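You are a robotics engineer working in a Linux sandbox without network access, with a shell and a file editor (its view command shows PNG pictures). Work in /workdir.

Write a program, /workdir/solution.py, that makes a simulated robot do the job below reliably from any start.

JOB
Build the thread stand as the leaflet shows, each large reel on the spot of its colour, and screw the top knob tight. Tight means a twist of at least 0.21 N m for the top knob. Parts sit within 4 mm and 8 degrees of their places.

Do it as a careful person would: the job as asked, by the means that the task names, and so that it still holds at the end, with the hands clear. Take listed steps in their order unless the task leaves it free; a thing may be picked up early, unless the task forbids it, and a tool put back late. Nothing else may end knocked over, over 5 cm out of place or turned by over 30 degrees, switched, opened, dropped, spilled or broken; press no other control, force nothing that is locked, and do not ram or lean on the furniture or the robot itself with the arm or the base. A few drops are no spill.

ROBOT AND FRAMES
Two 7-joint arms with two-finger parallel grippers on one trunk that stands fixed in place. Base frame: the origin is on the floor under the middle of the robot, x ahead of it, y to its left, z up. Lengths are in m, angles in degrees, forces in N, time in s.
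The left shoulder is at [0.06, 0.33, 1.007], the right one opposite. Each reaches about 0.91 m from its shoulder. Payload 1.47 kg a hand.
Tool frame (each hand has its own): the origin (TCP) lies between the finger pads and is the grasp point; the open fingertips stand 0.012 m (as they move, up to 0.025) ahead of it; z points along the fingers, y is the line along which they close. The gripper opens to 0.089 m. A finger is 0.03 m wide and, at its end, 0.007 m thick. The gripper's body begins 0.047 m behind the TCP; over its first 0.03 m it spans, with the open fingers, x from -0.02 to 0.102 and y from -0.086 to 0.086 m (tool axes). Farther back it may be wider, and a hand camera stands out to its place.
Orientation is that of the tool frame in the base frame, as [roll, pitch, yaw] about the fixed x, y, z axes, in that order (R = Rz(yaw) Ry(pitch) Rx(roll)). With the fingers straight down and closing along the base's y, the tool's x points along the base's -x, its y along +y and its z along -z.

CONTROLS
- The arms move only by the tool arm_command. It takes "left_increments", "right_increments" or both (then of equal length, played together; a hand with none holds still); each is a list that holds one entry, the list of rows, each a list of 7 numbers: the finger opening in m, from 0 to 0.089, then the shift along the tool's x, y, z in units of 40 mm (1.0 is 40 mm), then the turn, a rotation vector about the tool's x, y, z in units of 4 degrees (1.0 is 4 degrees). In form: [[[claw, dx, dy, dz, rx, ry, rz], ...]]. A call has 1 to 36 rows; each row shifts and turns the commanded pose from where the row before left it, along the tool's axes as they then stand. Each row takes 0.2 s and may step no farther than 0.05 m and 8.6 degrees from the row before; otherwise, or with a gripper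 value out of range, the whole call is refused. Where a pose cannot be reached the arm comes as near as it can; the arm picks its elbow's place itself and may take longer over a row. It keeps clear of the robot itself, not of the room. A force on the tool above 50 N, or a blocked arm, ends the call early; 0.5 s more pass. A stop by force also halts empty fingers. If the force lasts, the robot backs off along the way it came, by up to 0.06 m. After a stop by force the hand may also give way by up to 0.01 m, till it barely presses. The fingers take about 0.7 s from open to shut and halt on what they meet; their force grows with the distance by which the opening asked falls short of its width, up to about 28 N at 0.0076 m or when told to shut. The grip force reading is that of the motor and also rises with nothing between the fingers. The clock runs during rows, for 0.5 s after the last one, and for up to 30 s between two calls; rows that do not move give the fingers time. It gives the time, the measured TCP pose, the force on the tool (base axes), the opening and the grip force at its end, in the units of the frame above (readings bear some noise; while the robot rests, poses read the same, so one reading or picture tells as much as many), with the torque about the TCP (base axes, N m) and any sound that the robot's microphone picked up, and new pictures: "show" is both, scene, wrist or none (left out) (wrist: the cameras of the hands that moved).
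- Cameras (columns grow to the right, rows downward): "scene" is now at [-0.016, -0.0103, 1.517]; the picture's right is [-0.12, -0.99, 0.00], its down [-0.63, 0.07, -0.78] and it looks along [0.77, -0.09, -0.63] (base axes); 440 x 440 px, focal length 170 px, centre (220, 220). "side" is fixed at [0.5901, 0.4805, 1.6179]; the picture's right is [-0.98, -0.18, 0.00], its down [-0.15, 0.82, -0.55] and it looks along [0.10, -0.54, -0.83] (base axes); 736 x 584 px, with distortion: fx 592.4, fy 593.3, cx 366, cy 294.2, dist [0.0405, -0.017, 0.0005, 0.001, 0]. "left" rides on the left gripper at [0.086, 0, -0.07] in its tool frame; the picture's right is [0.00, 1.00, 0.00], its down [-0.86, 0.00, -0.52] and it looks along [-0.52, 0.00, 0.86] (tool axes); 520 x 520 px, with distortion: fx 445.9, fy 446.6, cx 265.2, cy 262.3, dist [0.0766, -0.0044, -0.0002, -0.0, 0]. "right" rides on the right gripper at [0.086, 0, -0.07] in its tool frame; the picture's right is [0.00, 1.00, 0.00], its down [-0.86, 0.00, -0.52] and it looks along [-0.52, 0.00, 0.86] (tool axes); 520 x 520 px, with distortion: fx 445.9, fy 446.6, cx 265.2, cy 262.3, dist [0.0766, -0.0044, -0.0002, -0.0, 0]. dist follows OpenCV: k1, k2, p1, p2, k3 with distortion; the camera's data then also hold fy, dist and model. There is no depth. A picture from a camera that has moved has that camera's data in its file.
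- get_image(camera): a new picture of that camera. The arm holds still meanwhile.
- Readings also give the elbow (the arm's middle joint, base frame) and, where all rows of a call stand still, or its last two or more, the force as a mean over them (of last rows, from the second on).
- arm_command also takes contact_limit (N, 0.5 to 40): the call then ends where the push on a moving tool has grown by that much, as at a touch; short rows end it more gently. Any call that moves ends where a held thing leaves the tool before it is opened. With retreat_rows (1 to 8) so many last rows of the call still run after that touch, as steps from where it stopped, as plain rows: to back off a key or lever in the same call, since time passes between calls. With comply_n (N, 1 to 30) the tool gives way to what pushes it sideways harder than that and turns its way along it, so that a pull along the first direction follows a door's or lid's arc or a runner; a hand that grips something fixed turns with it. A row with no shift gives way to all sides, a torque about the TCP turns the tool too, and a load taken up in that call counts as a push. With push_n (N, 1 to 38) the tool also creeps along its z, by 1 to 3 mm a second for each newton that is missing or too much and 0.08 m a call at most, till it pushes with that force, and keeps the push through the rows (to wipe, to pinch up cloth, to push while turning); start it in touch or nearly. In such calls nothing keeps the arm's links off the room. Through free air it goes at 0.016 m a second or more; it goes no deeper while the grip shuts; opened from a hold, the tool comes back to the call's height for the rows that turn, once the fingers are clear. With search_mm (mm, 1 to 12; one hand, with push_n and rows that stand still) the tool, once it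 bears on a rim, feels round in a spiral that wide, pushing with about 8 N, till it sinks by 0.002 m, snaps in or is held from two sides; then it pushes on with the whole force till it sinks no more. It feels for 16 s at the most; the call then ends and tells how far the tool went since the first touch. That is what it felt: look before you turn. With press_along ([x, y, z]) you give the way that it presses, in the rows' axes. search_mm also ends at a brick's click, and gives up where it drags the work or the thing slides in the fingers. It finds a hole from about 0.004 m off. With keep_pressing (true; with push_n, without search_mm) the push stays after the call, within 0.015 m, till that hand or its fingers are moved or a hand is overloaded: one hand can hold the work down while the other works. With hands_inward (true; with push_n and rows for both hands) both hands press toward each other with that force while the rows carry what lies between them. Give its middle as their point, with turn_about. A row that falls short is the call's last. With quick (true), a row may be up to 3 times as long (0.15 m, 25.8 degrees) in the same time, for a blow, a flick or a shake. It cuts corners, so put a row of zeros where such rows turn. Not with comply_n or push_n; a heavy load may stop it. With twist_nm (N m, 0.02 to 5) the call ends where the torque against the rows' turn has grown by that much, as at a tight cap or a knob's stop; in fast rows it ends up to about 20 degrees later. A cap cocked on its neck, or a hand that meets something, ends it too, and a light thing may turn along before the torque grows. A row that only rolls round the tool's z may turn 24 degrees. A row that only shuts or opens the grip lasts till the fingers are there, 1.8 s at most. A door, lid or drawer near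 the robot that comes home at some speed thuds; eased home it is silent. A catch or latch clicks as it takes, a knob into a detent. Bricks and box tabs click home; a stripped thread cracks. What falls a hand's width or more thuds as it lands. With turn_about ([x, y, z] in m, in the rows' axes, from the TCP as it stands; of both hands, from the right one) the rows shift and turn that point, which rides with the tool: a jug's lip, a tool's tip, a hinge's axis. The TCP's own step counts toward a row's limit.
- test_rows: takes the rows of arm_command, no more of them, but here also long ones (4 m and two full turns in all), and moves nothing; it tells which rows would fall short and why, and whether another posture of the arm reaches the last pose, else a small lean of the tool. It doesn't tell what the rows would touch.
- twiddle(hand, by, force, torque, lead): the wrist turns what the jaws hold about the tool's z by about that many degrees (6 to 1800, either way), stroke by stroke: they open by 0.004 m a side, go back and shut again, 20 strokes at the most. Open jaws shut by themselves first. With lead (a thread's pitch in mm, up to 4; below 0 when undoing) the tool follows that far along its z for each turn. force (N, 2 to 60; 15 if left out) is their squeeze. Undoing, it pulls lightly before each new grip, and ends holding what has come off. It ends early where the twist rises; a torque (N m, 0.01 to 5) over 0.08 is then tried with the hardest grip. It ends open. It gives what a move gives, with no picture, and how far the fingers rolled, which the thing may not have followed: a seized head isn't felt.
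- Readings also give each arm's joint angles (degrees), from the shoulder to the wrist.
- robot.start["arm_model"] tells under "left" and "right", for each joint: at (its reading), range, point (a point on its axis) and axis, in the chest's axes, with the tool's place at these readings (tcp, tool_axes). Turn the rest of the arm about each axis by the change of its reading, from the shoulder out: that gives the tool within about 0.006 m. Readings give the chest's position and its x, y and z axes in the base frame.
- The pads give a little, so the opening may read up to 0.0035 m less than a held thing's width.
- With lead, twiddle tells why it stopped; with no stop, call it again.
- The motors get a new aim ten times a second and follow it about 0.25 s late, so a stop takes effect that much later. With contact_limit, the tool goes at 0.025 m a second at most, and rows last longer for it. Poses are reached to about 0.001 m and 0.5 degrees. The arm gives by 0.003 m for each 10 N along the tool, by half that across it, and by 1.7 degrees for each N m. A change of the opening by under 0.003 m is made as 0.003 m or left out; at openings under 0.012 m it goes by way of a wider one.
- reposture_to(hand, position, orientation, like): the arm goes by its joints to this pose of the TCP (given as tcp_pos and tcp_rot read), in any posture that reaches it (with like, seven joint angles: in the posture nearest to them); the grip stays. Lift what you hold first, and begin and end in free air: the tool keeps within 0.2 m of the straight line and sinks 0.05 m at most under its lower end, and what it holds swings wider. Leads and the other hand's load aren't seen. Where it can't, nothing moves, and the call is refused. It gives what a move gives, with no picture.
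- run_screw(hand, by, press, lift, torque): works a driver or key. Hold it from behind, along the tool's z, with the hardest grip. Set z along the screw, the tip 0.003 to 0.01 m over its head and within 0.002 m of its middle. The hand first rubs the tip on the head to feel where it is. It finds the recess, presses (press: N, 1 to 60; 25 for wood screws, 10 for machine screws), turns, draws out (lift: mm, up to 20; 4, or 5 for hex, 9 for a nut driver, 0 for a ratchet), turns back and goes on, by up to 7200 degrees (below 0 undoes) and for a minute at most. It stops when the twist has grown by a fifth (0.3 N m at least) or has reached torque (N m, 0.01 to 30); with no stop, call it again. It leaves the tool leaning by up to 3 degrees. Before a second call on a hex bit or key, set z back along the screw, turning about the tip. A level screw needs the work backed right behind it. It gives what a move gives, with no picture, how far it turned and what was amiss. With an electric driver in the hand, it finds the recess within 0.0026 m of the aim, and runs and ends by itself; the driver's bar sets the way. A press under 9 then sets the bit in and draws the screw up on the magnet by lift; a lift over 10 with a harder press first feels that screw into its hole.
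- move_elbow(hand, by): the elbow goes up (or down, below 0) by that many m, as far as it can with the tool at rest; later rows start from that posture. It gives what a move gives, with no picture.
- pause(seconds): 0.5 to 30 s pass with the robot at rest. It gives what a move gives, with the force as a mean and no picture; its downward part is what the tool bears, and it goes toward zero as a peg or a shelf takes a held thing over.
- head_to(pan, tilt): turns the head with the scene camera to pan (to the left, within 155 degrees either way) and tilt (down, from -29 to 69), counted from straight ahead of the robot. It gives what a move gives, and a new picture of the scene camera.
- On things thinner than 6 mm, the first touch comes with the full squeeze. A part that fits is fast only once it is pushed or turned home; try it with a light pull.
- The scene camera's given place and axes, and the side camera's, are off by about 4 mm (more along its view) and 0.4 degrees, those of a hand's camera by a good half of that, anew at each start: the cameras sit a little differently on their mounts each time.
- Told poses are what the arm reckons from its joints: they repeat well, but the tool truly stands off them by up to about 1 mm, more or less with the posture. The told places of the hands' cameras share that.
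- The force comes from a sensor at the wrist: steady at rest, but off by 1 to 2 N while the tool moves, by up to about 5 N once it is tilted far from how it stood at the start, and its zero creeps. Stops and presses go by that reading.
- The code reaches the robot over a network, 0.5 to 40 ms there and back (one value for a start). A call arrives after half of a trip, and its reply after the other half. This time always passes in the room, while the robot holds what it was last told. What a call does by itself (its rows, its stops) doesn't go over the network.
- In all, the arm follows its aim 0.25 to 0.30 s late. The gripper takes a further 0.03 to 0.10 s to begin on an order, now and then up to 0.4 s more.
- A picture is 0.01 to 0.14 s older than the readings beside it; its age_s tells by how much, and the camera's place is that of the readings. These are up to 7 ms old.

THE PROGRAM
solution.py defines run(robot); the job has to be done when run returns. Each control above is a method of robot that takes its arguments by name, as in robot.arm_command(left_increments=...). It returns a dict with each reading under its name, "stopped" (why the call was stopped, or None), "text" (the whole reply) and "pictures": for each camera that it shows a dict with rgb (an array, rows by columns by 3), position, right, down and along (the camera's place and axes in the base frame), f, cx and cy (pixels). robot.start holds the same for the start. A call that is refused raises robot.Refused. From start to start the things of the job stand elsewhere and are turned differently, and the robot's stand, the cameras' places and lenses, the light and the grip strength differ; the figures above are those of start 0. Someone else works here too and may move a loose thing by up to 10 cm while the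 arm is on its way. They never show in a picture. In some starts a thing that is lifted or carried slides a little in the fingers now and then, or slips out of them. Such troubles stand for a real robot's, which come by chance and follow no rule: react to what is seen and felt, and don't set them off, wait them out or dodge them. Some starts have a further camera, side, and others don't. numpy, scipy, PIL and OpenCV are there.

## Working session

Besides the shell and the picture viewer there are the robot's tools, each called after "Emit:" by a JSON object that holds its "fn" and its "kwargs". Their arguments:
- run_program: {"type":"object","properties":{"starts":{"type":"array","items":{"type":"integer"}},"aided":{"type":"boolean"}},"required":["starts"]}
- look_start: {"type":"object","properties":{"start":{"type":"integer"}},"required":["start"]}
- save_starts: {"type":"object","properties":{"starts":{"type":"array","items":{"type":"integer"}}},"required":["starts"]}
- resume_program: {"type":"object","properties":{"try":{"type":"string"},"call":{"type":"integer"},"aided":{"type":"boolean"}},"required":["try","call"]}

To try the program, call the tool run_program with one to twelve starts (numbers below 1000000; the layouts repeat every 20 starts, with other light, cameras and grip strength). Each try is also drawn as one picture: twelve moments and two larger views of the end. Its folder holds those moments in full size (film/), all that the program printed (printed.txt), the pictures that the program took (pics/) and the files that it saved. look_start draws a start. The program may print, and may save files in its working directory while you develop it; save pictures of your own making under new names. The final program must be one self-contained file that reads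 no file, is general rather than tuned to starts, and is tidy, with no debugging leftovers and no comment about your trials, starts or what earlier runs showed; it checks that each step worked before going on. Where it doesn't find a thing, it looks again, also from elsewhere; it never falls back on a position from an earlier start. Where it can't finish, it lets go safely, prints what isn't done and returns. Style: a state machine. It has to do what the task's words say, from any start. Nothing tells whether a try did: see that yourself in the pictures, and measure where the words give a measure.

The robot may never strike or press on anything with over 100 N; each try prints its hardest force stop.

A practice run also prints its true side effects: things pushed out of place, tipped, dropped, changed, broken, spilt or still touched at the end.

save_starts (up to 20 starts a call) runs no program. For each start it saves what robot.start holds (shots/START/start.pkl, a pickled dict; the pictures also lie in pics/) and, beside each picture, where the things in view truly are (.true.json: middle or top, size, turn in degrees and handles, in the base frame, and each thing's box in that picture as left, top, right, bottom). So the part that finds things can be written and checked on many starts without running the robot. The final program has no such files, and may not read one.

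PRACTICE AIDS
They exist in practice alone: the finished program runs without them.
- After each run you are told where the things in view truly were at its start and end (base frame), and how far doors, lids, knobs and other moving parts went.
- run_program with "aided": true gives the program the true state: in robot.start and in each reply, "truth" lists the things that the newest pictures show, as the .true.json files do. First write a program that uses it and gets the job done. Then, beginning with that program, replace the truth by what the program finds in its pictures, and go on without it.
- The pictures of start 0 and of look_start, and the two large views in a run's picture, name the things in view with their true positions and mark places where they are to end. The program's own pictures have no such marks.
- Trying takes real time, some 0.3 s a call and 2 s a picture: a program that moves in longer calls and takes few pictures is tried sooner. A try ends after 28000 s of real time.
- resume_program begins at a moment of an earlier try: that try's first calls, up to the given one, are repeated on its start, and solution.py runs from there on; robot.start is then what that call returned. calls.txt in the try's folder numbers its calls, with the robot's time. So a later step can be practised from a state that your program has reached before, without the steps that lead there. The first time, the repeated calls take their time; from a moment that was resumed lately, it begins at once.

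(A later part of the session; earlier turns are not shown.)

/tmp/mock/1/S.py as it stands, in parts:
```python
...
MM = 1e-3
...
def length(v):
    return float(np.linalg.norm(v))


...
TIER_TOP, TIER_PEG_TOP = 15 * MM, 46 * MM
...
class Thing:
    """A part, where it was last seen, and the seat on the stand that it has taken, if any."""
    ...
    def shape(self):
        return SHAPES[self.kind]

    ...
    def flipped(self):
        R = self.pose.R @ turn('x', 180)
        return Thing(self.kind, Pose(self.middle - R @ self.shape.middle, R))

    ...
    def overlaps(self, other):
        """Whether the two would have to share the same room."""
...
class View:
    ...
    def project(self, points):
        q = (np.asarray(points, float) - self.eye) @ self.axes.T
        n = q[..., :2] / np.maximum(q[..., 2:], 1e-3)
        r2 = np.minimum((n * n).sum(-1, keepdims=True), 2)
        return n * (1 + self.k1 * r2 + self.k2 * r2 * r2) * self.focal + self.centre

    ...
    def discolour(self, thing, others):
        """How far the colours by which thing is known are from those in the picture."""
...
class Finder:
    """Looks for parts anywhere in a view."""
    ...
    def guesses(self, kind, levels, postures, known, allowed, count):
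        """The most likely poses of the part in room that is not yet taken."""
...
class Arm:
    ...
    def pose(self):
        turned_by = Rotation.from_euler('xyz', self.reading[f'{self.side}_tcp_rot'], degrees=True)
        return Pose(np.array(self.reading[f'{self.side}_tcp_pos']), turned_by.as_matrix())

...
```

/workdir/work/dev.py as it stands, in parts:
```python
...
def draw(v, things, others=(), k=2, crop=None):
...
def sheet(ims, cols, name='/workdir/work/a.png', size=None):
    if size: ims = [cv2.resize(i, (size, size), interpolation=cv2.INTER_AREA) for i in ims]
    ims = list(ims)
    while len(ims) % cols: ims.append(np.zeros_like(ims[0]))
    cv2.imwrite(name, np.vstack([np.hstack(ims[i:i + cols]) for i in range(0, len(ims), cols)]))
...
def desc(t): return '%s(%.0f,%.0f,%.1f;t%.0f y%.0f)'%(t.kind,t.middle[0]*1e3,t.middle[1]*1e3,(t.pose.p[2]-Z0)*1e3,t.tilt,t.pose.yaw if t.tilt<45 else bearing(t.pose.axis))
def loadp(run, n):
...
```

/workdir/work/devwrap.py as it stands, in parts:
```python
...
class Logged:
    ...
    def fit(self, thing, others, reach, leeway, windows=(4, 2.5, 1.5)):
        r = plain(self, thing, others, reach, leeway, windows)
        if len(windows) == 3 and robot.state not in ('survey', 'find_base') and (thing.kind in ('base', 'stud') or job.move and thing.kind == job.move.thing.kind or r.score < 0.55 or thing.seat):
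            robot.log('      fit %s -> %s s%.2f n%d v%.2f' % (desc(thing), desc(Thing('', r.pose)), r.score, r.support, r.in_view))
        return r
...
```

```bash
cd /workdir; for s in 29 32 38; do echo == $s; tail -n 25 runs/010_start$s/log.txt | cut -c1-220; done; cat work/dev.py; cat work/t23.py
```

```text
== 29
      fit small(626.0,-66.2,910.0;t6.3 y15) -> (626.0,-66.3,910.0;t6.2 y15) s0.55 n124 v0.97
      fit small(626.0,-66.2,909.6;t6.9 y15) -> (626.0,-66.3,909.9;t6.2 y15) s0.55 n125 v0.98
      fit tier(673.8,-66.0,846.7;t0.0 y-0) -> (673.5,-65.9,848.3;t0.0 y-0) s0.85 n192 v0.53
   #362 t562 cpu1.8 w10 arm_com r n2  -> p(623.1,-67.3,955.9) r(-179.8,-20.0,14.9) gap27.9 F(-0.1,-0.4,0.1) T(0.05,-0.01,0.02) J(22,16,4,105,-7,39,16) 
      | right joints allow a turn about the tool's z of: [170.0, -200.0]
   #363 t563 cpu0.0 w4 arm_com r n2  -> p(622.4,-66.2,957.0) r(-179.8,-20.0,14.9) gap27.9 F(0.0,-0.2,0.0) T(0.03,-0.01,0.01) J(23,16,4,105,-7,40,16) 
      | right joints allow a turn about the tool's z of: [170.0, -200.0]
== lower t563 right small(626.0,-65.2,914.9;t0.3 y15) pitch20 -> small reel 3 small(626.5,-65.5,861.7;t0.0 y-0)
   #364 t566 cpu0.0 w23 arm_com r n13 {'contact_limit': 4} -> p(622.9,-65.9,905.2) r(-179.7,-20.3,14.9) gap27.9 F(0.3,0.2,1.2) T(0.00,0.05,0.00) J(25,20,1,108,-7,32,16) STOP stopped in row 13 (right hand): the force on t
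      | right joints allow a turn about the tool's z of: [200.0, -220.0]
== release t566 right small(626.7,-64.8,863.4;t0.3 y15) pitch20 -> small reel 3 small(626.5,-65.5,861.7;t0.0 y-0)
   #365 t568 cpu0.0 w8 arm_com r n2  -> p(622.9,-65.9,905.2) r(-179.7,-20.3,14.9) gap40.0 F(0.4,-0.2,0.2) T(0.03,0.05,0.01) J(25,20,1,108,-7,32,16) 
      | right joints allow a turn about the tool's z of: [200.0, -220.0]
   #367 t569 cpu0.0 w3 arm_com r n3  -> p(622.6,-65.7,946.0) r(179.8,-20.3,15.1) gap40.0 F(0.6,0.2,0.2) T(-0.03,0.09,0.00) J(25,17,1,106,-7,38,16) 
      | right joints allow a turn about the tool's z of: [200.0, -200.0]
   #368 pic right cpu0.0
      fit tier(673.5,-65.9,846.9;t0.0 y-0) -> (673.3,-65.7,848.4;t0.0 y-1) s0.84 n198 v0.53
      fit small(709.3,-82.9,862.7;t0.3 y-0) -> (709.9,-80.6,862.7;t0.3 y-0) s0.71 n192 v1.00
      fit small(626.3,-65.1,861.9;t0.0 y15) -> (626.5,-64.8,863.4;t0.6 y15) s0.84 n221 v0.99
== choose t569 right small(626.5,-64.8,861.9;t0.0 y15) pitch20 -> small reel 3 small(626.5,-65.5,861.7;t0.0 y-0)
== finish t569 
   #370 t573 cpu0.0 w4 arm_com r n5  -> p(622.7,-65.7,1028.4) r(179.8,-20.3,15.0) gap40.0 F(0.5,-0.4,0.0) T(0.05,0.07,0.03) J(25,13,2,97,-6,50,14) 
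      | right joints allow a turn about the tool's z of: [160.0, -190.0]
   #371 t575 cpu0.0 w5 repostu r n0  -> p(449.4,-450.4,1099.3) r(179.9,-30.9,0.1) gap40.0 F(0.1,0.0,0.2) T(0.00,0.02,0.00) J(-24,-36,1,138,16,50,-30) 
END t575 ['base(673.6,-65.6,747.9;t0.0 y-1)', 'yellow(649.3,-137.5,771.9;t0.0 y-15)', 'tier(673.3,-65.7,846.9;t0.0 y-1)', 'green(733.7,-110.9,771.9;t0.0 y-1)', 'blue(735.4,-22.5,771.9;t0.0 y-60)', 'knob(623.9,281.1,748.2
== 32
      fit small(624.9,-69.9,908.9;t5.6 y15) -> (624.9,-70.0,908.8;t5.5 y15) s0.52 n129 v0.99
      fit small(624.9,-69.9,908.6;t6.0 y15) -> (624.9,-70.0,908.9;t5.5 y15) s0.53 n130 v0.99
      fit tier(674.1,-68.9,847.2;t0.0 y0) -> (674.0,-68.6,848.1;t0.1 y-0) s0.79 n181 v0.54
   #383 t606 cpu1.8 w10 arm_com r n2  -> p(623.4,-70.0,956.5) r(179.7,-20.3,14.9) gap28.2 F(0.8,-0.1,-0.2) T(0.01,0.09,0.00) J(23,16,3,105,-8,39,16) 
      | right joints allow a turn about the tool's z of: [170.0, -200.0]
   #384 t606 cpu0.0 w4 arm_com r n2  -> p(623.1,-70.2,957.4) r(-179.9,-20.9,14.8) gap28.2 F(0.8,0.1,-0.3) T(-0.02,0.09,-0.01) J(23,16,3,106,-7,38,16) 
      | right joints allow a turn about the tool's z of: [170.0, -200.0]
== lower t606 right small(627.4,-68.9,915.8;t0.4 y15) pitch20 -> small reel 3 small(627.0,-68.6,862.2;t0.0 y-0)
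   #385 t610 cpu0.0 w21 arm_com r n13 {'contact_limit': 4} -> p(623.6,-69.8,905.2) r(-179.9,-20.9,14.8) gap28.2 F(1.0,-0.2,0.9) T(0.01,0.08,0.01) J(23,20,2,109,-9,31,17) STOP stopped in row 13 (right hand): the force on 
      | right joints allow a turn about the tool's z of: [200.0, -220.0]
== release t610 right small(627.9,-68.5,863.8;t0.4 y15) pitch20 -> small reel 3 small(627.0,-68.6,862.2;t0.0 y-0)
   #386 t611 cpu0.0 w9 arm_com r n2  -> p(622.5,-69.8,905.2) r(-179.9,-20.9,14.8) gap40.0 F(0.7,0.0,0.0) T(0.00,0.09,0.00) J(23,20,2,110,-9,31,17) 
      | right joints allow a turn about the tool's z of: [200.0, -220.0]
   #388 t612 cpu0.0 w3 arm_com r n3  -> p(622.3,-69.9,946.3) r(-179.9,-20.9,14.8) gap40.0 F(0.8,0.0,-0.3) T(0.01,0.09,0.00) J(23,16,3,107,-8,36,16) 
      | right joints allow a turn about the tool's z of: [200.0, -220.0]
   #389 pic right cpu0.0
      fit tier(674.0,-68.6,847.4;t0.0 y-0) -> (673.9,-68.9,848.4;t0.0 y0) s0.81 n182 v0.51
      fit small(708.5,-82.9,863.0;t0.9 y-0) -> (709.1,-83.2,863.0;t0.9 y-0) s0.72 n184 v1.00
      fit small(626.9,-69.0,862.4;t0.0 y15) -> (627.1,-69.2,863.8;t0.7 y15) s0.83 n217 v0.99
== choose t612 right small(627.1,-69.2,862.4;t0.0 y15) pitch20 -> small reel 3 small(627.0,-68.6,862.2;t0.0 y-0)
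== finish t612 
   #391 t616 cpu0.0 w5 arm_com r n5  -> p(622.8,-69.6,1028.6) r(-180.0,-20.7,14.8) gap40.0 F(0.8,0.0,-0.2) T(0.01,0.09,-0.01) J(23,13,4,98,-6,49,14) 
      | right joints allow a turn about the tool's z of: [160.0, -190.0]
   #392 t618 cpu0.0 w6 repostu r n0  -> p(449.4,-450.1,1099.5) r(-179.9,-31.1,-0.1) gap40.0 F(0.8,0.0,0.1) T(-0.01,0.09,-0.02) J(-24,-36,1,138,16,50,-30) 
END t618 ['base(674.2,-68.9,748.4;t0.0 y0)', 'yellow(651.4,-141.0,772.4;t0.0 y-15)', 'tier(673.9,-68.9,847.4;t0.0 y0)', 'green(736.4,-113.7,772.4;t0.0 y-0)', 'red(598.1,-69.4,772.4;t0.0 y-15)', 'blue(736.2,-24.7,772.4;t0
== 38
      fit small(671.3,-23.6,909.5;t6.3 y75) -> (671.4,-23.4,909.9;t6.2 y75) s0.49 n119 v0.98
      fit small(671.3,-23.6,909.1;t6.8 y75) -> (671.4,-23.4,909.8;t6.3 y75) s0.49 n121 v0.98
      fit small(670.5,-23.7,914.2;t1.7 y75) -> (671.4,-23.1,914.6;t0.3 y75) s0.63 n150 v0.98
      fit tier(671.1,-69.4,846.4;t0.0 y-2) -> (671.2,-68.9,848.2;t0.0 y-2) s0.76 n87 v0.45
   #304 t493 cpu1.9 w11 arm_com r n2  -> p(672.1,-25.8,955.4) r(-179.8,-20.1,74.7) gap28.0 F(-0.4,-0.2,-0.4) T(0.03,-0.06,0.00) J(6,36,23,76,3,57,-53) 
      | right joints allow a turn about the tool's z of: [240.0, -140.0]
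   #305 t494 cpu0.0 w4 arm_com r n2  -> p(670.9,-25.9,955.4) r(-179.8,-20.1,74.7) gap28.0 F(-0.5,0.0,-0.5) T(0.00,-0.08,0.00) J(6,36,23,77,3,57,-53) 
      | right joints allow a turn about the tool's z of: [240.0, -140.0]
== lower t494 right small(671.9,-21.8,914.5;t0.5 y75) pitch20 -> small reel 2 small(672.4,-22.0,861.4;t0.0 y-2)
   #306 t498 cpu0.0 w18 arm_com r n13 {'contact_limit': 4} -> p(671.1,-25.8,904.5) r(-179.8,-20.1,74.7) gap28.0 F(-0.3,0.2,-0.4) T(0.01,-0.06,0.01) J(6,38,23,81,3,50,-54) STOP stopped in row 13 (right hand): the force on
      | right joints allow a turn about the tool's z of: [250.0, -140.0]
== release t498 right small(672.1,-21.7,863.8;t0.5 y75) pitch20 -> small reel 2 small(672.4,-22.0,861.4;t0.0 y-2)
   #307 t499 cpu0.0 w6 arm_com r n2  -> p(671.1,-25.7,904.5) r(-179.8,-20.1,74.7) gap40.0 F(-0.5,0.0,-0.5) T(0.02,-0.08,0.01) J(6,38,23,81,3,50,-54) 
      | right joints allow a turn about the tool's z of: [250.0, -140.0]
   #309 t500 cpu0.0 w3 arm_com r n3  -> p(670.9,-26.2,946.2) r(-179.8,-20.1,74.7) gap40.0 F(-0.7,-0.1,-0.6) T(0.02,-0.11,-0.02) J(5,36,23,78,3,56,-53) 
      | right joints allow a turn about the tool's z of: [240.0, -140.0]
   #310 pic right cpu0.0
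      fit tier(671.2,-68.9,846.6;t0.0 y-2) -> (671.4,-69.1,847.0;t0.0 y-2) s0.64 n100 v0.50
      fit small(672.9,-22.2,861.6;t0.0 y75) -> (671.9,-22.0,863.4;t0.7 y75) s0.70 n197 v1.00
== choose t500 right small(671.9,-22.0,861.6;t0.0 y75) pitch20 -> small reel 2 small(672.4,-22.0,861.4;t0.0 y-2)
== finish t500 
   #312 t509 cpu0.0 w4 arm_com r n5  -> p(670.0,-26.2,1027.7) r(-179.8,-20.1,74.7) gap40.0 F(-0.4,-0.1,-0.5) T(0.05,-0.07,-0.01) J(7,35,23,66,2,68,-51) 
      | right joints allow a turn about the tool's z of: [240.0, -140.0]
   #313 t511 cpu0.0 w6 repostu r n0  -> p(449.7,-450.3,1100.1) r(180.0,-30.9,0.1) gap40.0 F(-0.6,-0.1,-0.3) T(0.00,-0.09,0.02) J(-23,-36,1,138,16,50,-30) 
END t511 ['base(671.9,-69.1,747.6;t0.0 y-2)', 'yellow(646.3,-139.5,771.6;t0.0 y-17)', 'black(652.2,5.1,771.6;t0.0 y-18)', 'green(731.8,-115.4,771.6;t0.0 y13)', 'red(595.1,-65.9,771.6;t0.0 y-17)', 'knob(624.3,280.2,747.9;
import sys, glob, pickle, time, types
src = ''.join(open(f).read() for f in sorted(glob.glob('/workdir/src/*.py')))
open('/workdir/work/S.py', 'w').write(src)
sys.path.insert(0, '/workdir/work')
from S import *
def loadv(f):
    d = pickle.load(open(f, 'rb')); r = d['read']; P = d['pic']
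    h = min(('left', 'right'), key=lambda h: length(np.array(r[h + '_tcp_pos']) - P['position']))
    v = View(P, Pose(np.array(r[h + '_tcp_pos']), Rotation.from_euler('xyz', r[h + '_tcp_rot'], degrees=True).as_matrix()), r[h + '_finger_gap'], np.array(d.get('mount', np.zeros(3))))
    v.rgb = P['rgb']
    return v
Z0 = 0.7487
def truth():
    L = [('red', .625, .205), ('yellow', .71, .13), ('green', .625, .13), ('blue', .71, .28), ('black', .71, .205), ('column', .765, -.37), ('tier', .73, -.255), ('cushion', .685, -.385), ('knob', .625, .28), ('base', .8, -.05)] + [('small', .605, -.205 - .06 * i) for i in range(4)]
    return [Thing(k, Pose(np.array([x, y, Z0]))) for k, x, y in L]
def draw(v, things, others=(), k=2, crop=None):
    rgb = getattr(v, 'rgb', None); rgb = v.image.astype(np.uint8) if rgb is None else rgb
    im = cv2.resize(np.ascontiguousarray(rgb[:, :, ::-1]), None, fx=k, fy=k, interpolation=cv2.INTER_CUBIC)
    for t in things:
        e, _ = v.edges(t, [o for o in list(things) + list(others) if o is not t], 4)
        if not len(e.points): continue
        off, st = v.offsets(e, t.pose, 1.5)
        for p, o, s in zip(v.project(t.pose.carry(e.points)), off, st):
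            cv2.circle(im, tuple(np.round(((p + .5) * k - .5) * 16).astype(int)), 16, (0, 255, 0) if s > 3 and abs(o) < 1.1 else (255, 0, 255), -1, cv2.LINE_AA, 4)
    if crop is not None:
        c, r = crop; c = np.clip(np.round(c * k).astype(int), r * k, 520 * k - r * k); im = im[c[1] - r * k:c[1] + r * k, c[0] - r * k:c[0] + r * k]
    return im
def sheet(ims, cols, name='/workdir/work/a.png', size=None):
    if size: ims = [cv2.resize(i, (size, size), interpolation=cv2.INTER_AREA) for i in ims]
    ims = list(ims)
    while len(ims) % cols: ims.append(np.zeros_like(ims[0]))
    cv2.imwrite(name, np.vstack([np.hstack(ims[i:i + cols]) for i in range(0, len(ims), cols)]))
def calib(v,key):
    c=pickle.load(open('/workdir/work/cams.pkl','rb'))[key]
    v.eye=v.eye+v.axes.T@c[:3]; v.axes=Rotation.from_rotvec(c[3:]).as_matrix().T@v.axes; return v
def mounted(f,fc):
    m=loadv(fc).mount_error(); v=loadv(f); v.eye=v.eye+v.tool.R@m; return v
def desc(t): return '%s(%.0f,%.0f,%.1f;t%.0f y%.0f)'%(t.kind,t.middle[0]*1e3,t.middle[1]*1e3,(t.pose.p[2]-Z0)*1e3,t.tilt,t.pose.yaw if t.tilt<45 else bearing(t.pose.axis))
def loadp(run, n):
    f = glob.glob('/workdir/runs/%s/p%04d_*.pkl' % (run, n))[0] if not run.startswith('/') else glob.glob('%s/p%04d_*.pkl' % (run, n))[0]
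    d = pickle.load(open(f, 'rb')); r = d['read']; P = d['pic']; h = d['side']; P['rgb'] = cv2.imdecode(P['png'], 1)
    v = View(P, Pose(np.array(r[h + '_tcp_pos']), Rotation.from_euler('xyz', r[h + '_tcp_rot'], degrees=True).as_matrix()), r[h + '_finger_gap'], d['mount'])
    v.rgb = P['rgb']; v.state = d['state']; v.mount = d['mount']; v.side = h; v.gap = r[h + '_finger_gap']; v.n = n
    seats = {s.name: s for step in LEAFLET for s in step}
    v.things = [Thing(k, Pose(p, R), seats.get(s)) for k, p, R, s, held in d['things']]
    v.held = next((t for t, q in zip(v.things, d['things']) if q[4]), None)
    return v
def pics(run, state=''):
    return [int(f.split('/')[-1][1:5]) for f in sorted(glob.glob('/workdir/runs/%s/p[0-9]*_%s*.pkl' % (run, state)))]
"""planner statistics for fallen parts: t23.py seed count"""
import sys; sys.path.insert(0,'/workdir/work')
from dev import *
st=pickle.load(open(sorted(glob.glob('/workdir/shots/*/start.pkl'))[0],'rb'))
class R: start=st
rng=np.random.default_rng(int(sys.argv[1]))
ORDER=['green','yellow','red','black','blue','column','tier','small','small','small','small','cushion','knob']
def world(k):
    sc=Scene(); sc.level=Z0; T=truth(); sc.add(T); sc.widen_board(np.array([(.571,-.477),(.571,.379),(.91,.379),(.91,-.477)])); b=sc.base; b.pose=Pose(np.array([.663,-.055,Z0]))
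    for kind in ORDER[:k]:
        t=next(t for t in sc.loose if t.kind==kind); seat=next(s for step in sc.open_seats() for s in step if s.kind==kind); t.pose=sc.seat_pose(seat); t.seat=seat
    return sc,next(t for t in sc.loose if t.kind==ORDER[k])
def sample():
    while 1:
        k=rng.choice([0,1,2,3,4,5,7,8,9,10]); sc,t=world(k)
        seat=next(s for step in sc.open_seats() for s in step if s.kind==t.kind); a,b=t.pose.p[:2],sc.seat_pose(seat).p[:2]
        xy=a+(b-a)*rng.uniform(0,1)+rng.normal(0,.045,2); R_=turn('z',rng.uniform(0,360))@turn('y',90)
        d=length(xy-sc.base.pose.p[:2]); lev=Z0+BASE_TOP if d<.095 else Z0 if xy[0]>.56 else Z0-.009
        if xy[0]<.53: continue
        n=Thing.resting(t.kind,xy,lev,R_); pil=np.concatenate([o.pillars() for o in sc.others(t)]); pil=pil[(pil[:,2]>lev+.002)&(pil[:,3]!=.0657)]
        if (np.linalg.norm(n.pillars()[:,None,:2]-pil[:,:2],axis=-1)-pil[:,3]-n.shape.radius).min()<0: continue
        t.pose=n.pose; return k,sc,t,lev
if __name__=='__main__':
    res=[]
    for i in range(int(sys.argv[2])):
        k,sc,t,lev=sample(); P=Planner(sc,[Arm(R,'left'),Arm(R,'right')]); w=time.time()
        seat=next(s for step in sc.open_seats() for s in step if s.kind==t.kind)
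        m=P.next_move(t,Thing(t.kind,sc.seat_pose(seat),seat)); w=time.time()-w
        g=np.isfinite(P.holds(t,t)[0]).any()
        near=min((sc.room(t.middle[:2],[o]),o.kind) for o in sc.others(t))
        res.append(bool(m))
        if not m: print(k,desc(t),'lev%.0f'%((lev-Z0)*1e3),'graspable' if g else '','near %s %.0f'%(near[1],near[0]*1e3),'%.1fs'%w,flush=True)
    print(np.mean(res))
```

```bash
cd /workdir; for s in 29 32 38; do echo == $s; grep -E "^== (choose|survey|examine|recover|approach)|DROP|SETBACK" runs/010_start$s/log.txt | tail -n 16 | cut -c1-170; tail -n 1 runs/010_start$s/log.txt | grep -o "small([^)]*)" | tr '\n' ' '; echo; done; ls runs/010_start29/film
```

```text
== 29
== approach t395 right tier(728.8,-254.6,748.1;t0.2 y-0) pitch47 -> upper tier tier(673.0,-65.2,846.5;t0.0 y-1)
== choose t423 right tier(673.7,-65.6,846.7;t0.0 y-1) pitch47 -> upper tier tier(673.2,-65.6,846.5;t0.0 y-1)
== approach t423 right small(603.7,-204.2,747.8;t0.1 y-0) pitch20 -> small reel 1 small(720.7,-66.1,861.7;t0.0 y-1)
   DROP small(708.3,-80.7,912.7;t0.2 y0)
   SETBACK the small slipped out of the right hand
== recover t445 right small(708.3,-80.8,948.2;t0.2 y0) pitch20 -> small reel 1 small(720.7,-66.1,861.7;t0.0 y-1)
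== choose t447 
== survey t447 
== examine t453 
== choose t453 
== approach t453 right small(603.9,-264.8,747.8;t0.0 y0) pitch20 -> small reel 4 small(673.2,-112.7,861.7;t0.0 y-0)
== choose t490 right small(672.6,-112.1,861.9;t0.0 y61) pitch20 -> small reel 4 small(672.7,-112.5,861.7;t0.0 y-0)
== approach t490 left small(603.9,-324.8,747.7;t0.1 y-0) pitch47 -> small reel 2 small(673.2,-18.2,861.9;t0.0 y0)
== choose t531 left small(672.0,-20.7,861.7;t0.0 y-1) pitch47 -> small reel 2 small(672.9,-20.6,861.9;t0.0 y-0)
== approach t531 right small(603.1,-386.5,747.9;t0.0 y0) pitch20 -> small reel 3 small(625.4,-67.1,861.7;t0.0 y-1)
== choose t569 right small(626.5,-64.8,861.9;t0.0 y15) pitch20 -> small reel 3 small(626.5,-65.5,861.7;t0.0 y-0)
small(671.9,-112.5,861.9;t0.0 y60) small(626.5,-64.8,861.9;t0.0 y15) small(672.9,-18.7,861.9;t0.0 y-1) small(709.9,-80.6,862.7;t0.3 y-0) 
== 32
== approach t445 right tier(730.0,-255.2,748.7;t0.1 y0) pitch47 -> upper tier tier(673.9,-68.9,846.7;t0.0 y1)
== choose t472 right tier(673.6,-69.4,846.8;t0.0 y0) pitch47 -> upper tier tier(674.0,-69.2,846.7;t0.0 y1)
== approach t472 right small(604.6,-205.8,747.9;t0.1 y-0) pitch20 -> small reel 1 small(720.6,-69.1,861.8;t0.0 y0)
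   DROP small(709.2,-82.6,914.8;t0.2 y0)
   SETBACK the small slipped out of the right hand
== recover t492 right small(709.3,-82.5,950.2;t0.2 y0) pitch20 -> small reel 1 small(720.6,-69.1,861.8;t0.0 y0)
== choose t495 
== survey t495 
== examine t501 
== choose t501 
== approach t501 right small(604.7,-265.3,747.9;t0.1 y0) pitch20 -> small reel 4 small(674.6,-116.6,861.8;t0.0 y1)
== choose t539 right small(673.2,-116.5,862.0;t0.0 y60) pitch20 -> small reel 4 small(674.0,-116.1,861.8;t0.0 y1)
== approach t539 right small(604.5,-325.6,747.9;t0.0 y-0) pitch20 -> small reel 2 small(672.8,-21.8,862.0;t0.0 y1)
== choose t577 right small(672.9,-21.2,862.2;t0.0 y74) pitch20 -> small reel 2 small(673.0,-21.3,862.0;t0.0 y1)
== approach t577 right small(604.5,-385.4,748.4;t0.1 y0) pitch20 -> small reel 3 small(626.4,-68.5,862.2;t0.0 y0)
== choose t612 right small(627.1,-69.2,862.4;t0.0 y15) pitch20 -> small reel 3 small(627.0,-68.6,862.2;t0.0 y-0)
small(627.1,-69.2,862.4;t0.0 y15) small(673.3,-116.5,862.4;t0.0 y59) small(673.3,-21.6,862.4;t0.0 y74) small(709.1,-83.2,863.0;t0.9 y-0) 
== 38
== approach t310 right tier(727.6,-255.8,748.1;t0.2 y-0) pitch47 -> upper tier tier(671.4,-69.6,846.2;t0.0 y-0)
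== choose t339 right tier(671.4,-70.4,846.2;t0.0 y-0) pitch47 -> upper tier tier(671.8,-70.0,846.2;t0.0 y-0)
== approach t339 right small(602.7,-205.5,747.5;t0.0 y-0) pitch20 -> small reel 1 small(718.4,-70.8,861.2;t0.0 y-0)
   DROP small(694.6,-98.0,913.3;t0.2 y0)
   SETBACK the small slipped out of the right hand
== recover t361 right small(694.7,-98.1,948.4;t0.2 y0) pitch20 -> small reel 1 small(718.4,-70.8,861.2;t0.0 y-0)
== choose t363 
== survey t363 
== examine t398 
== choose t398 
== approach t398 right small(602.9,-265.0,747.2;t0.0 y0) pitch20 -> small reel 1 small(717.9,-69.8,861.2;t0.0 y-1)
== choose t426 right small(718.3,-70.0,861.2;t0.0 y13) pitch20 -> small reel 1 small(718.3,-70.0,861.2;t0.0 y-1)
== approach t426 right small(603.7,-326.0,747.4;t0.1 y0) pitch35 -> small reel 4 small(669.5,-116.0,861.2;t0.0 y-2)
== choose t453 right small(669.7,-117.2,861.4;t0.0 y16) pitch35 -> small reel 4 small(669.8,-116.7,861.2;t0.0 y-2)
== approach t453 right small(603.7,-385.7,747.7;t0.1 y-0) pitch20 -> small reel 2 small(673.1,-22.5,861.4;t0.0 y-2)
== choose t500 right small(671.9,-22.0,861.6;t0.0 y75) pitch20 -> small reel 2 small(672.4,-22.0,861.4;t0.0 y-2)
small(718.5,-70.0,861.6;t0.0 y13) small(669.1,-116.8,861.6;t0.0 y15) small(671.9,-22.0,861.6;t0.0 y75) small(933.4,-224.5,761.7;t90.0 y90) 
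00_0s.png
01_33s.png
02_59s.png
03_85s.png
04_110s.png
05_145s.png
06_193s.png
07_242s.png
08_308s.png
09_384s.png
10_475s.png
11_575s.png
```

```bash
cd /workdir; python3 - <<'E'
import cv2,numpy as np,glob
ims=[]
for s in (29,38,30,36,39,31):
    f=sorted(glob.glob(f'runs/010_start{s}/film/11_*.png'))[0]
    im=cv2.imread(f); print(s,im.shape)
    ims.append(cv2.resize(im,(600,int(600*im.shape[0]/im.shape[1]))))
h=min(i.shape[0] for i in ims); ims=[i[:h] for i in ims]
cv2.imwrite('work/a.png',np.vstack([np.hstack(ims[:3]),np.hstack(ims[3:])]))
E
ls runs/010_start38 | head -20; cat runs/010_start38/printed.txt | tail -20
```

```text
29 (400, 640, 3)
38 (400, 640, 3)
30 (400, 640, 3)
36 (400, 640, 3)
39 (400, 640, 3)
31 (400, 640, 3)
calls.txt
film
film.png
log.txt
p0004_find_base.pkl
p0006_find_base.pkl
p0008_survey.pkl
p0011_survey.pkl
p0014_survey.pkl
p0020_approach.pkl
p0032_find_stand.pkl
p0038_approach.pkl
p0043_align.pkl
p0050_release.pkl
p0058_approach.pkl
p0064_align.pkl
p0070_release.pkl
p0079_approach.pkl
p0085_align.pkl
p0091_release.pkl
The yellow reel is in place.
The green reel is in place.
The black reel is in place.
The red reel is in place.
DROP blue(719.7,176.1,793.2;t35.1 y-24)
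Setback: the blue slipped out of the left hand
The blue reel is in place.
The column is in place.
The upper tier is in place.
DROP small(694.6,-98.0,913.3;t0.2 y0)
Setback: the small slipped out of the right hand
The small reel 1 is in place.
The small reel 4 is in place.
The small reel 2 is in place.
No way to go on was found.
Not done: small reel 3, pincushion, top knob, tightening the knob
END t511 calls 313
```

View /workdir/work/a.png

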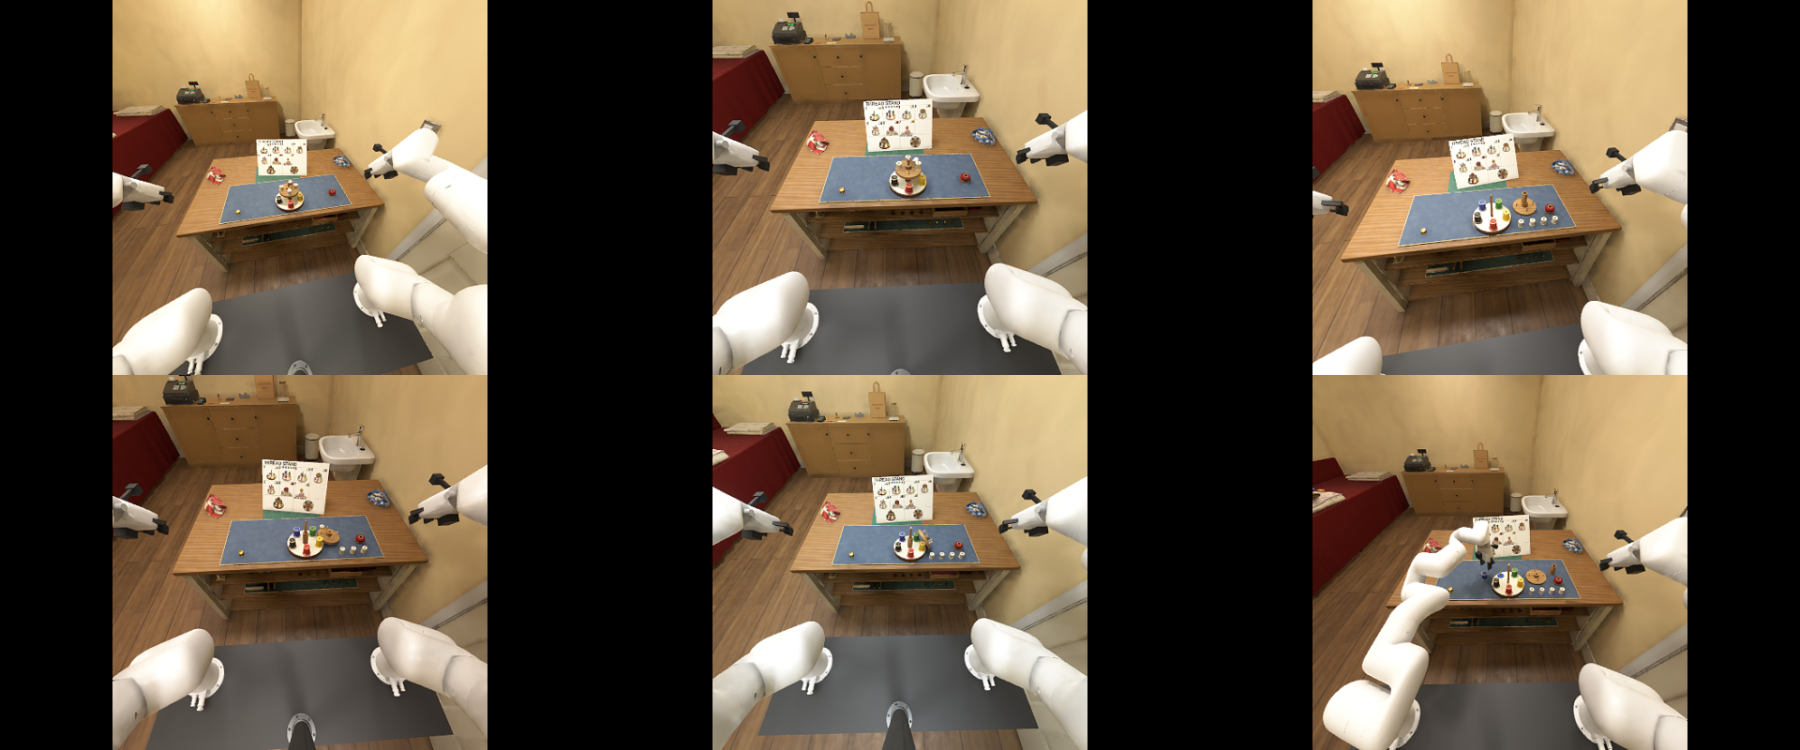

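```bash
cd /workdir; awk '/== recover t361/,/== approach t398/' runs/010_start38/log.txt | grep -v "joints allow" | cut -c1-200; cat work/sh.py
```

```text
== recover t361 right small(694.7,-98.1,948.4;t0.2 y0) pitch20 -> small reel 1 small(718.4,-70.8,861.2;t0.0 y-0)
   #232 t362 cpu0.0 w3 arm_com r n2  -> p(690.8,-99.0,989.6) r(179.9,-20.0,14.9) gap12.0 F(-0.3,-0.3,-0.4) T(0.04,-0.05,0.02) J(19,25,2,87,-4,48,8) 
   #233 t363 cpu0.0 w3 arm_com r n2  -> p(691.0,-99.2,1010.0) r(179.9,-20.1,14.9) gap12.0 F(-0.3,-0.1,0.1) T(0.01,-0.04,0.00) J(19,24,2,85,-4,51,8) 
== choose t363 
== survey t363 
   #234 t364 cpu0.0 w2 arm_com r n3  -> p(690.7,-99.4,1026.3) r(179.9,-20.0,14.9) gap12.0 F(-0.4,-0.1,0.1) T(0.01,-0.04,0.01) J(19,24,3,83,-4,54,8) 
   #235 t366 cpu0.0 w3 repostu r n0  -> p(658.0,-107.5,1027.4) r(179.8,-30.8,15.0) gap12.0 F(-0.2,-0.6,-0.1) T(0.06,-0.04,0.05) J(19,11,2,106,-7,33,11) 
   #236 t367 cpu0.0 w3 arm_com r n2  -> p(658.2,-107.9,1027.1) r(-179.8,-30.8,14.7) gap88.8 F(-0.3,-0.1,-0.2) T(0.00,-0.06,0.02) J(19,11,2,106,-6,33,10) 
   #237 t368 cpu0.0 w3 arm_com r n3  -> p(658.5,-107.9,1027.5) r(180.0,-31.3,14.8) gap88.8 F(-0.5,-0.1,0.0) T(0.01,-0.07,0.01) J(19,11,2,106,-7,32,11) 
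   #239 t369 cpu0.0 w3 arm_com r n3  -> p(659.0,-108.3,972.6) r(180.0,-31.3,14.8) gap88.8 F(-0.4,-0.5,0.0) T(0.05,-0.06,0.04) J(23,14,-2,111,-6,24,11) 
   #240 pic right cpu0.0
   #242 t376 cpu0.0 w3 arm_com r n4  -> p(658.7,-108.7,1027.3) r(180.0,-31.3,14.8) gap88.8 F(-0.1,-0.2,-0.1) T(0.02,-0.02,0.02) J(22,10,-2,106,-5,32,10) 
   #243 t378 cpu0.0 w3 repostu r n0  -> p(563.3,-140.1,1093.3) r(179.9,-30.9,14.9) gap88.8 F(-0.3,-0.2,-0.1) T(0.01,-0.05,0.02) J(23,-11,-1,120,-6,40,10) 
   #244 pic right cpu0.0
   #245 t384 cpu5.0 w13 repostu r n0  -> p(717.2,-18.1,1092.7) r(179.8,-31.0,30.2) gap88.8 F(-0.3,-0.3,-0.1) T(0.04,-0.04,0.02) J(23,28,3,70,2,50,-6) 
   #246 pic right cpu0.0
   #247 t392 cpu5.5 w12 repostu r n0  -> p(662.3,-249.6,1092.9) r(179.8,-31.0,0.1) gap88.8 F(-0.5,-0.4,-0.1) T(0.05,-0.06,0.04) J(17,3,-8,105,-6,42,12) 
   #248 pic right cpu0.0
   #249 t398 cpu4.3 w9 repostu r n0  -> p(792.9,-193.4,1081.8) r(-180.0,-39.9,14.9) gap88.8 F(-0.2,-0.2,-0.3) T(0.03,-0.06,0.04) J(7,27,4,80,3,34,-7) 
   #250 pic right cpu0.0
== examine t398 
== choose t398 
== approach t398 right small(602.9,-265.0,747.2;t0.0 y0) pitch20 -> small reel 1 small(717.9,-69.8,861.2;t0.0 y-1)
# sh.py cols size run:n[:d] ...   (d = draw the believed things)
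import sys; sys.path.insert(0,'/workdir/work')
from dev import *
ims=[]
for a in sys.argv[3:]:
    p=a.split(':'); v=loadp(p[0],int(p[1])); im=draw(v,v.things if len(p)>2 else [])
    cv2.putText(im,a+' '+v.state,(10,40),0,1.2,(0,255,255),2); ims.append(im)
sheet(ims,int(sys.argv[1]),size=int(sys.argv[2]))
```

```bash
cd /workdir; python3 work/sh.py 3 520 010_start38:240 010_start38:244 010_start38:246 010_start38:250 010_start38:310 010_start29:368
```

```text
(no output)
```

View /workdir/work/a.png

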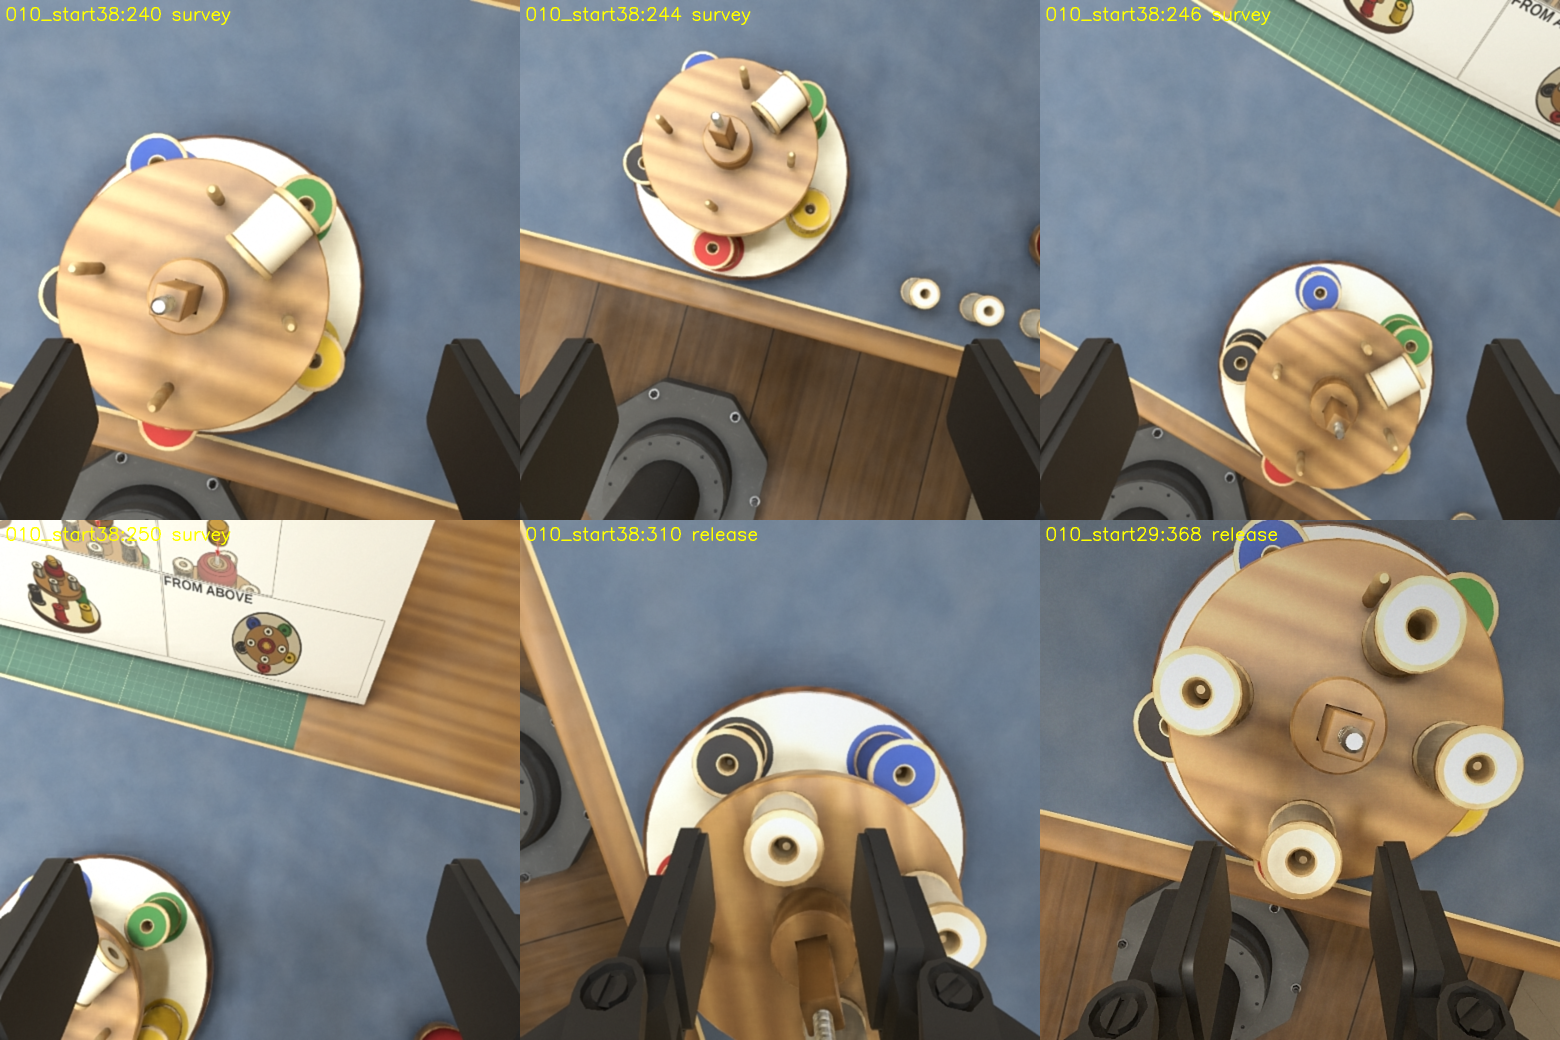

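```bash
cd /workdir; cat > work/t25.py <<'E'
import sys; sys.path.insert(0,'/workdir/work')
from dev import *
for n in (240,244,246):
    v=loadp('010_start38',n); T=v.things; tier=[t for t in T if t.kind=='tier'][0]
    F=Finder(v); lev=tier.pose.p[2]+TIER_TOP
    G=F.guesses('small',[lev],Finder.LYING,T,lambda xy: length(xy-tier.pose.p[:2])<.066,7)
    print(n,[desc(g) for g in G])
    G2=F.guesses('small',[lev],Finder.LYING,[],lambda xy: length(xy-tier.pose.p[:2])<.066,7)
    print('  free',[desc(g) for g in G2], [[o.kind for o in T if g.overlaps(o)] for g in G2])
    for g in G2[:2]:
        for reach in (10*MM,4*MM): g.pose=v.fit(g,T,reach,(3*MM,3,10),(3,)).pose
        f=v.fit(g,T,0,(3*MM,3,10)); t=Thing('small',f.pose); print('   ',desc(t),f.score,f.least,f.in_view,v.discolour(t,T),[o.kind for o in T if t.overlaps(o)])
E
python3 work/t25.py
```

```text
240 ['small(709,-99,126.5;t90 y150)', 'small(730,-73,126.5;t90 y0)', 'small(691,-120,126.5;t90 y45)', 'small(672,-73,126.5;t90 y0)', 'small(700,-33,126.5;t90 y60)', 'small(631,-55,126.5;t90 y150)', 'small(718,-74,126.5;t90 y0)']
  free ['small(709,-99,126.5;t90 y150)', 'small(730,-73,126.5;t90 y0)', 'small(691,-120,126.5;t90 y45)', 'small(672,-73,126.5;t90 y0)', 'small(700,-33,126.5;t90 y60)', 'small(631,-55,126.5;t90 y150)', 'small(718,-74,126.5;t90 y0)'] [[], [], [], [], [], [], []]
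    small(708,-100,123.5;t88 y150) 0.42080918358759795 0.0728114059035205 0.9375 0.03639117825931211 []
    small(729,-74,127.2;t92 y-3) 0.15359688197132512 0.031338772578804616 0.9786096256684492 0.06073359422132213 []
244 ['small(711,-100,126.5;t90 y150)', 'small(668,-75,126.5;t90 y150)', 'small(692,-126,126.5;t90 y60)', 'small(715,-82,126.5;t90 y0)', 'small(715,-66,126.5;t90 y15)', 'small(622,-34,126.5;t90 y120)', 'small(673,-26,126.5;t90 y90)']
  free ['small(711,-100,126.5;t90 y150)', 'small(668,-75,126.5;t90 y150)', 'small(692,-126,126.5;t90 y60)', 'small(715,-82,126.5;t90 y0)', 'small(715,-66,126.5;t90 y15)', 'small(622,-34,126.5;t90 y120)', 'small(673,-26,126.5;t90 y90)'] [[], [], [], [], [], [], []]
    small(709,-100,125.0;t89 y149) 0.49543078694705134 0.3561084489838617 0.9838709677419355 0.036427299948791854 []
    small(675,-66,125.1;t88 y152) 0.26841559063035847 0.0074255721035523066 0.7398373983739838 0.06768061108027162 []
246 ['small(707,-100,126.5;t90 y150)', 'small(692,-124,126.5;t90 y60)', 'small(636,-27,126.5;t90 y165)', 'small(719,-54,126.5;t90 y15)', 'small(644,-13,126.5;t90 y135)', 'small(629,-103,126.5;t90 y165)', 'small(694,-23,126.5;t90 y60)']
  free ['small(707,-100,126.5;t90 y150)', 'small(692,-124,126.5;t90 y60)', 'small(636,-27,126.5;t90 y165)', 'small(719,-54,126.5;t90 y15)', 'small(644,-13,126.5;t90 y135)', 'small(629,-103,126.5;t90 y165)', 'small(694,-23,126.5;t90 y60)'] [[], [], [], [], [], [], []]
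    small(707,-100,125.8;t89 y150) 0.5183366503343847 0.4747345007277111 0.9419354838709677 0.026942419839646445 []
    small(690,-126,127.4;t93 y62) 0.1778741792496727 0.12621086221089492 0.9765625 0.12352625010762802 []
```

```bash
cd /workdir; cat > work/t25.py <<'E'
import sys; sys.path.insert(0,'/workdir/work')
from dev import *
ims=[]
for n in (240,244,246):
    v=loadp('010_start38',n); T=v.things; tier=[t for t in T if t.kind=='tier'][0]
    F=Finder(v); lev=tier.pose.p[2]+TIER_TOP
    g=F.guesses('small',[lev],Finder.LYING,T,lambda xy: length(xy-tier.pose.p[:2])<.066,7)[0]
    for reach in (10*MM,4*MM): g.pose=v.fit(g,T,reach,(3*MM,3,10),(3,)).pose
    for h in (g,g.flipped()):
        f=v.fit(h,T,0,(3*MM,3,10)); t=Thing('small',f.pose); print('   ',desc(t),f.score,f.least,f.in_view,v.discolour(t,T))
        ims.append(draw(v,[t],T,k=4,crop=(v.project(t.middle),65)))
sheet(ims,3)
E
python3 work/t25.py
```

```text
    small(708,-100,123.5;t88 y150) 0.42080918358759795 0.0728114059035205 0.9375 0.03639117825931211
    small(708,-100,124.9;t93 y-30) 0.31462909246037674 0.06974083311237869 0.965 0.03640762705141262
    small(709,-100,125.0;t89 y149) 0.49543078694705134 0.3561084489838617 0.9838709677419355 0.036427299948791854
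    small(709,-100,125.3;t90 y-31) 0.48366936967454505 0.3552444610948917 0.9512195121951219 0.03634334903616975
    small(707,-100,125.8;t89 y150) 0.5183366503343847 0.4747345007277111 0.9419354838709677 0.026942419839646445
    small(707,-100,126.4;t91 y-31) 0.4434662261883639 0.41694006792074023 0.9333333333333333 0.02690525743563113
```

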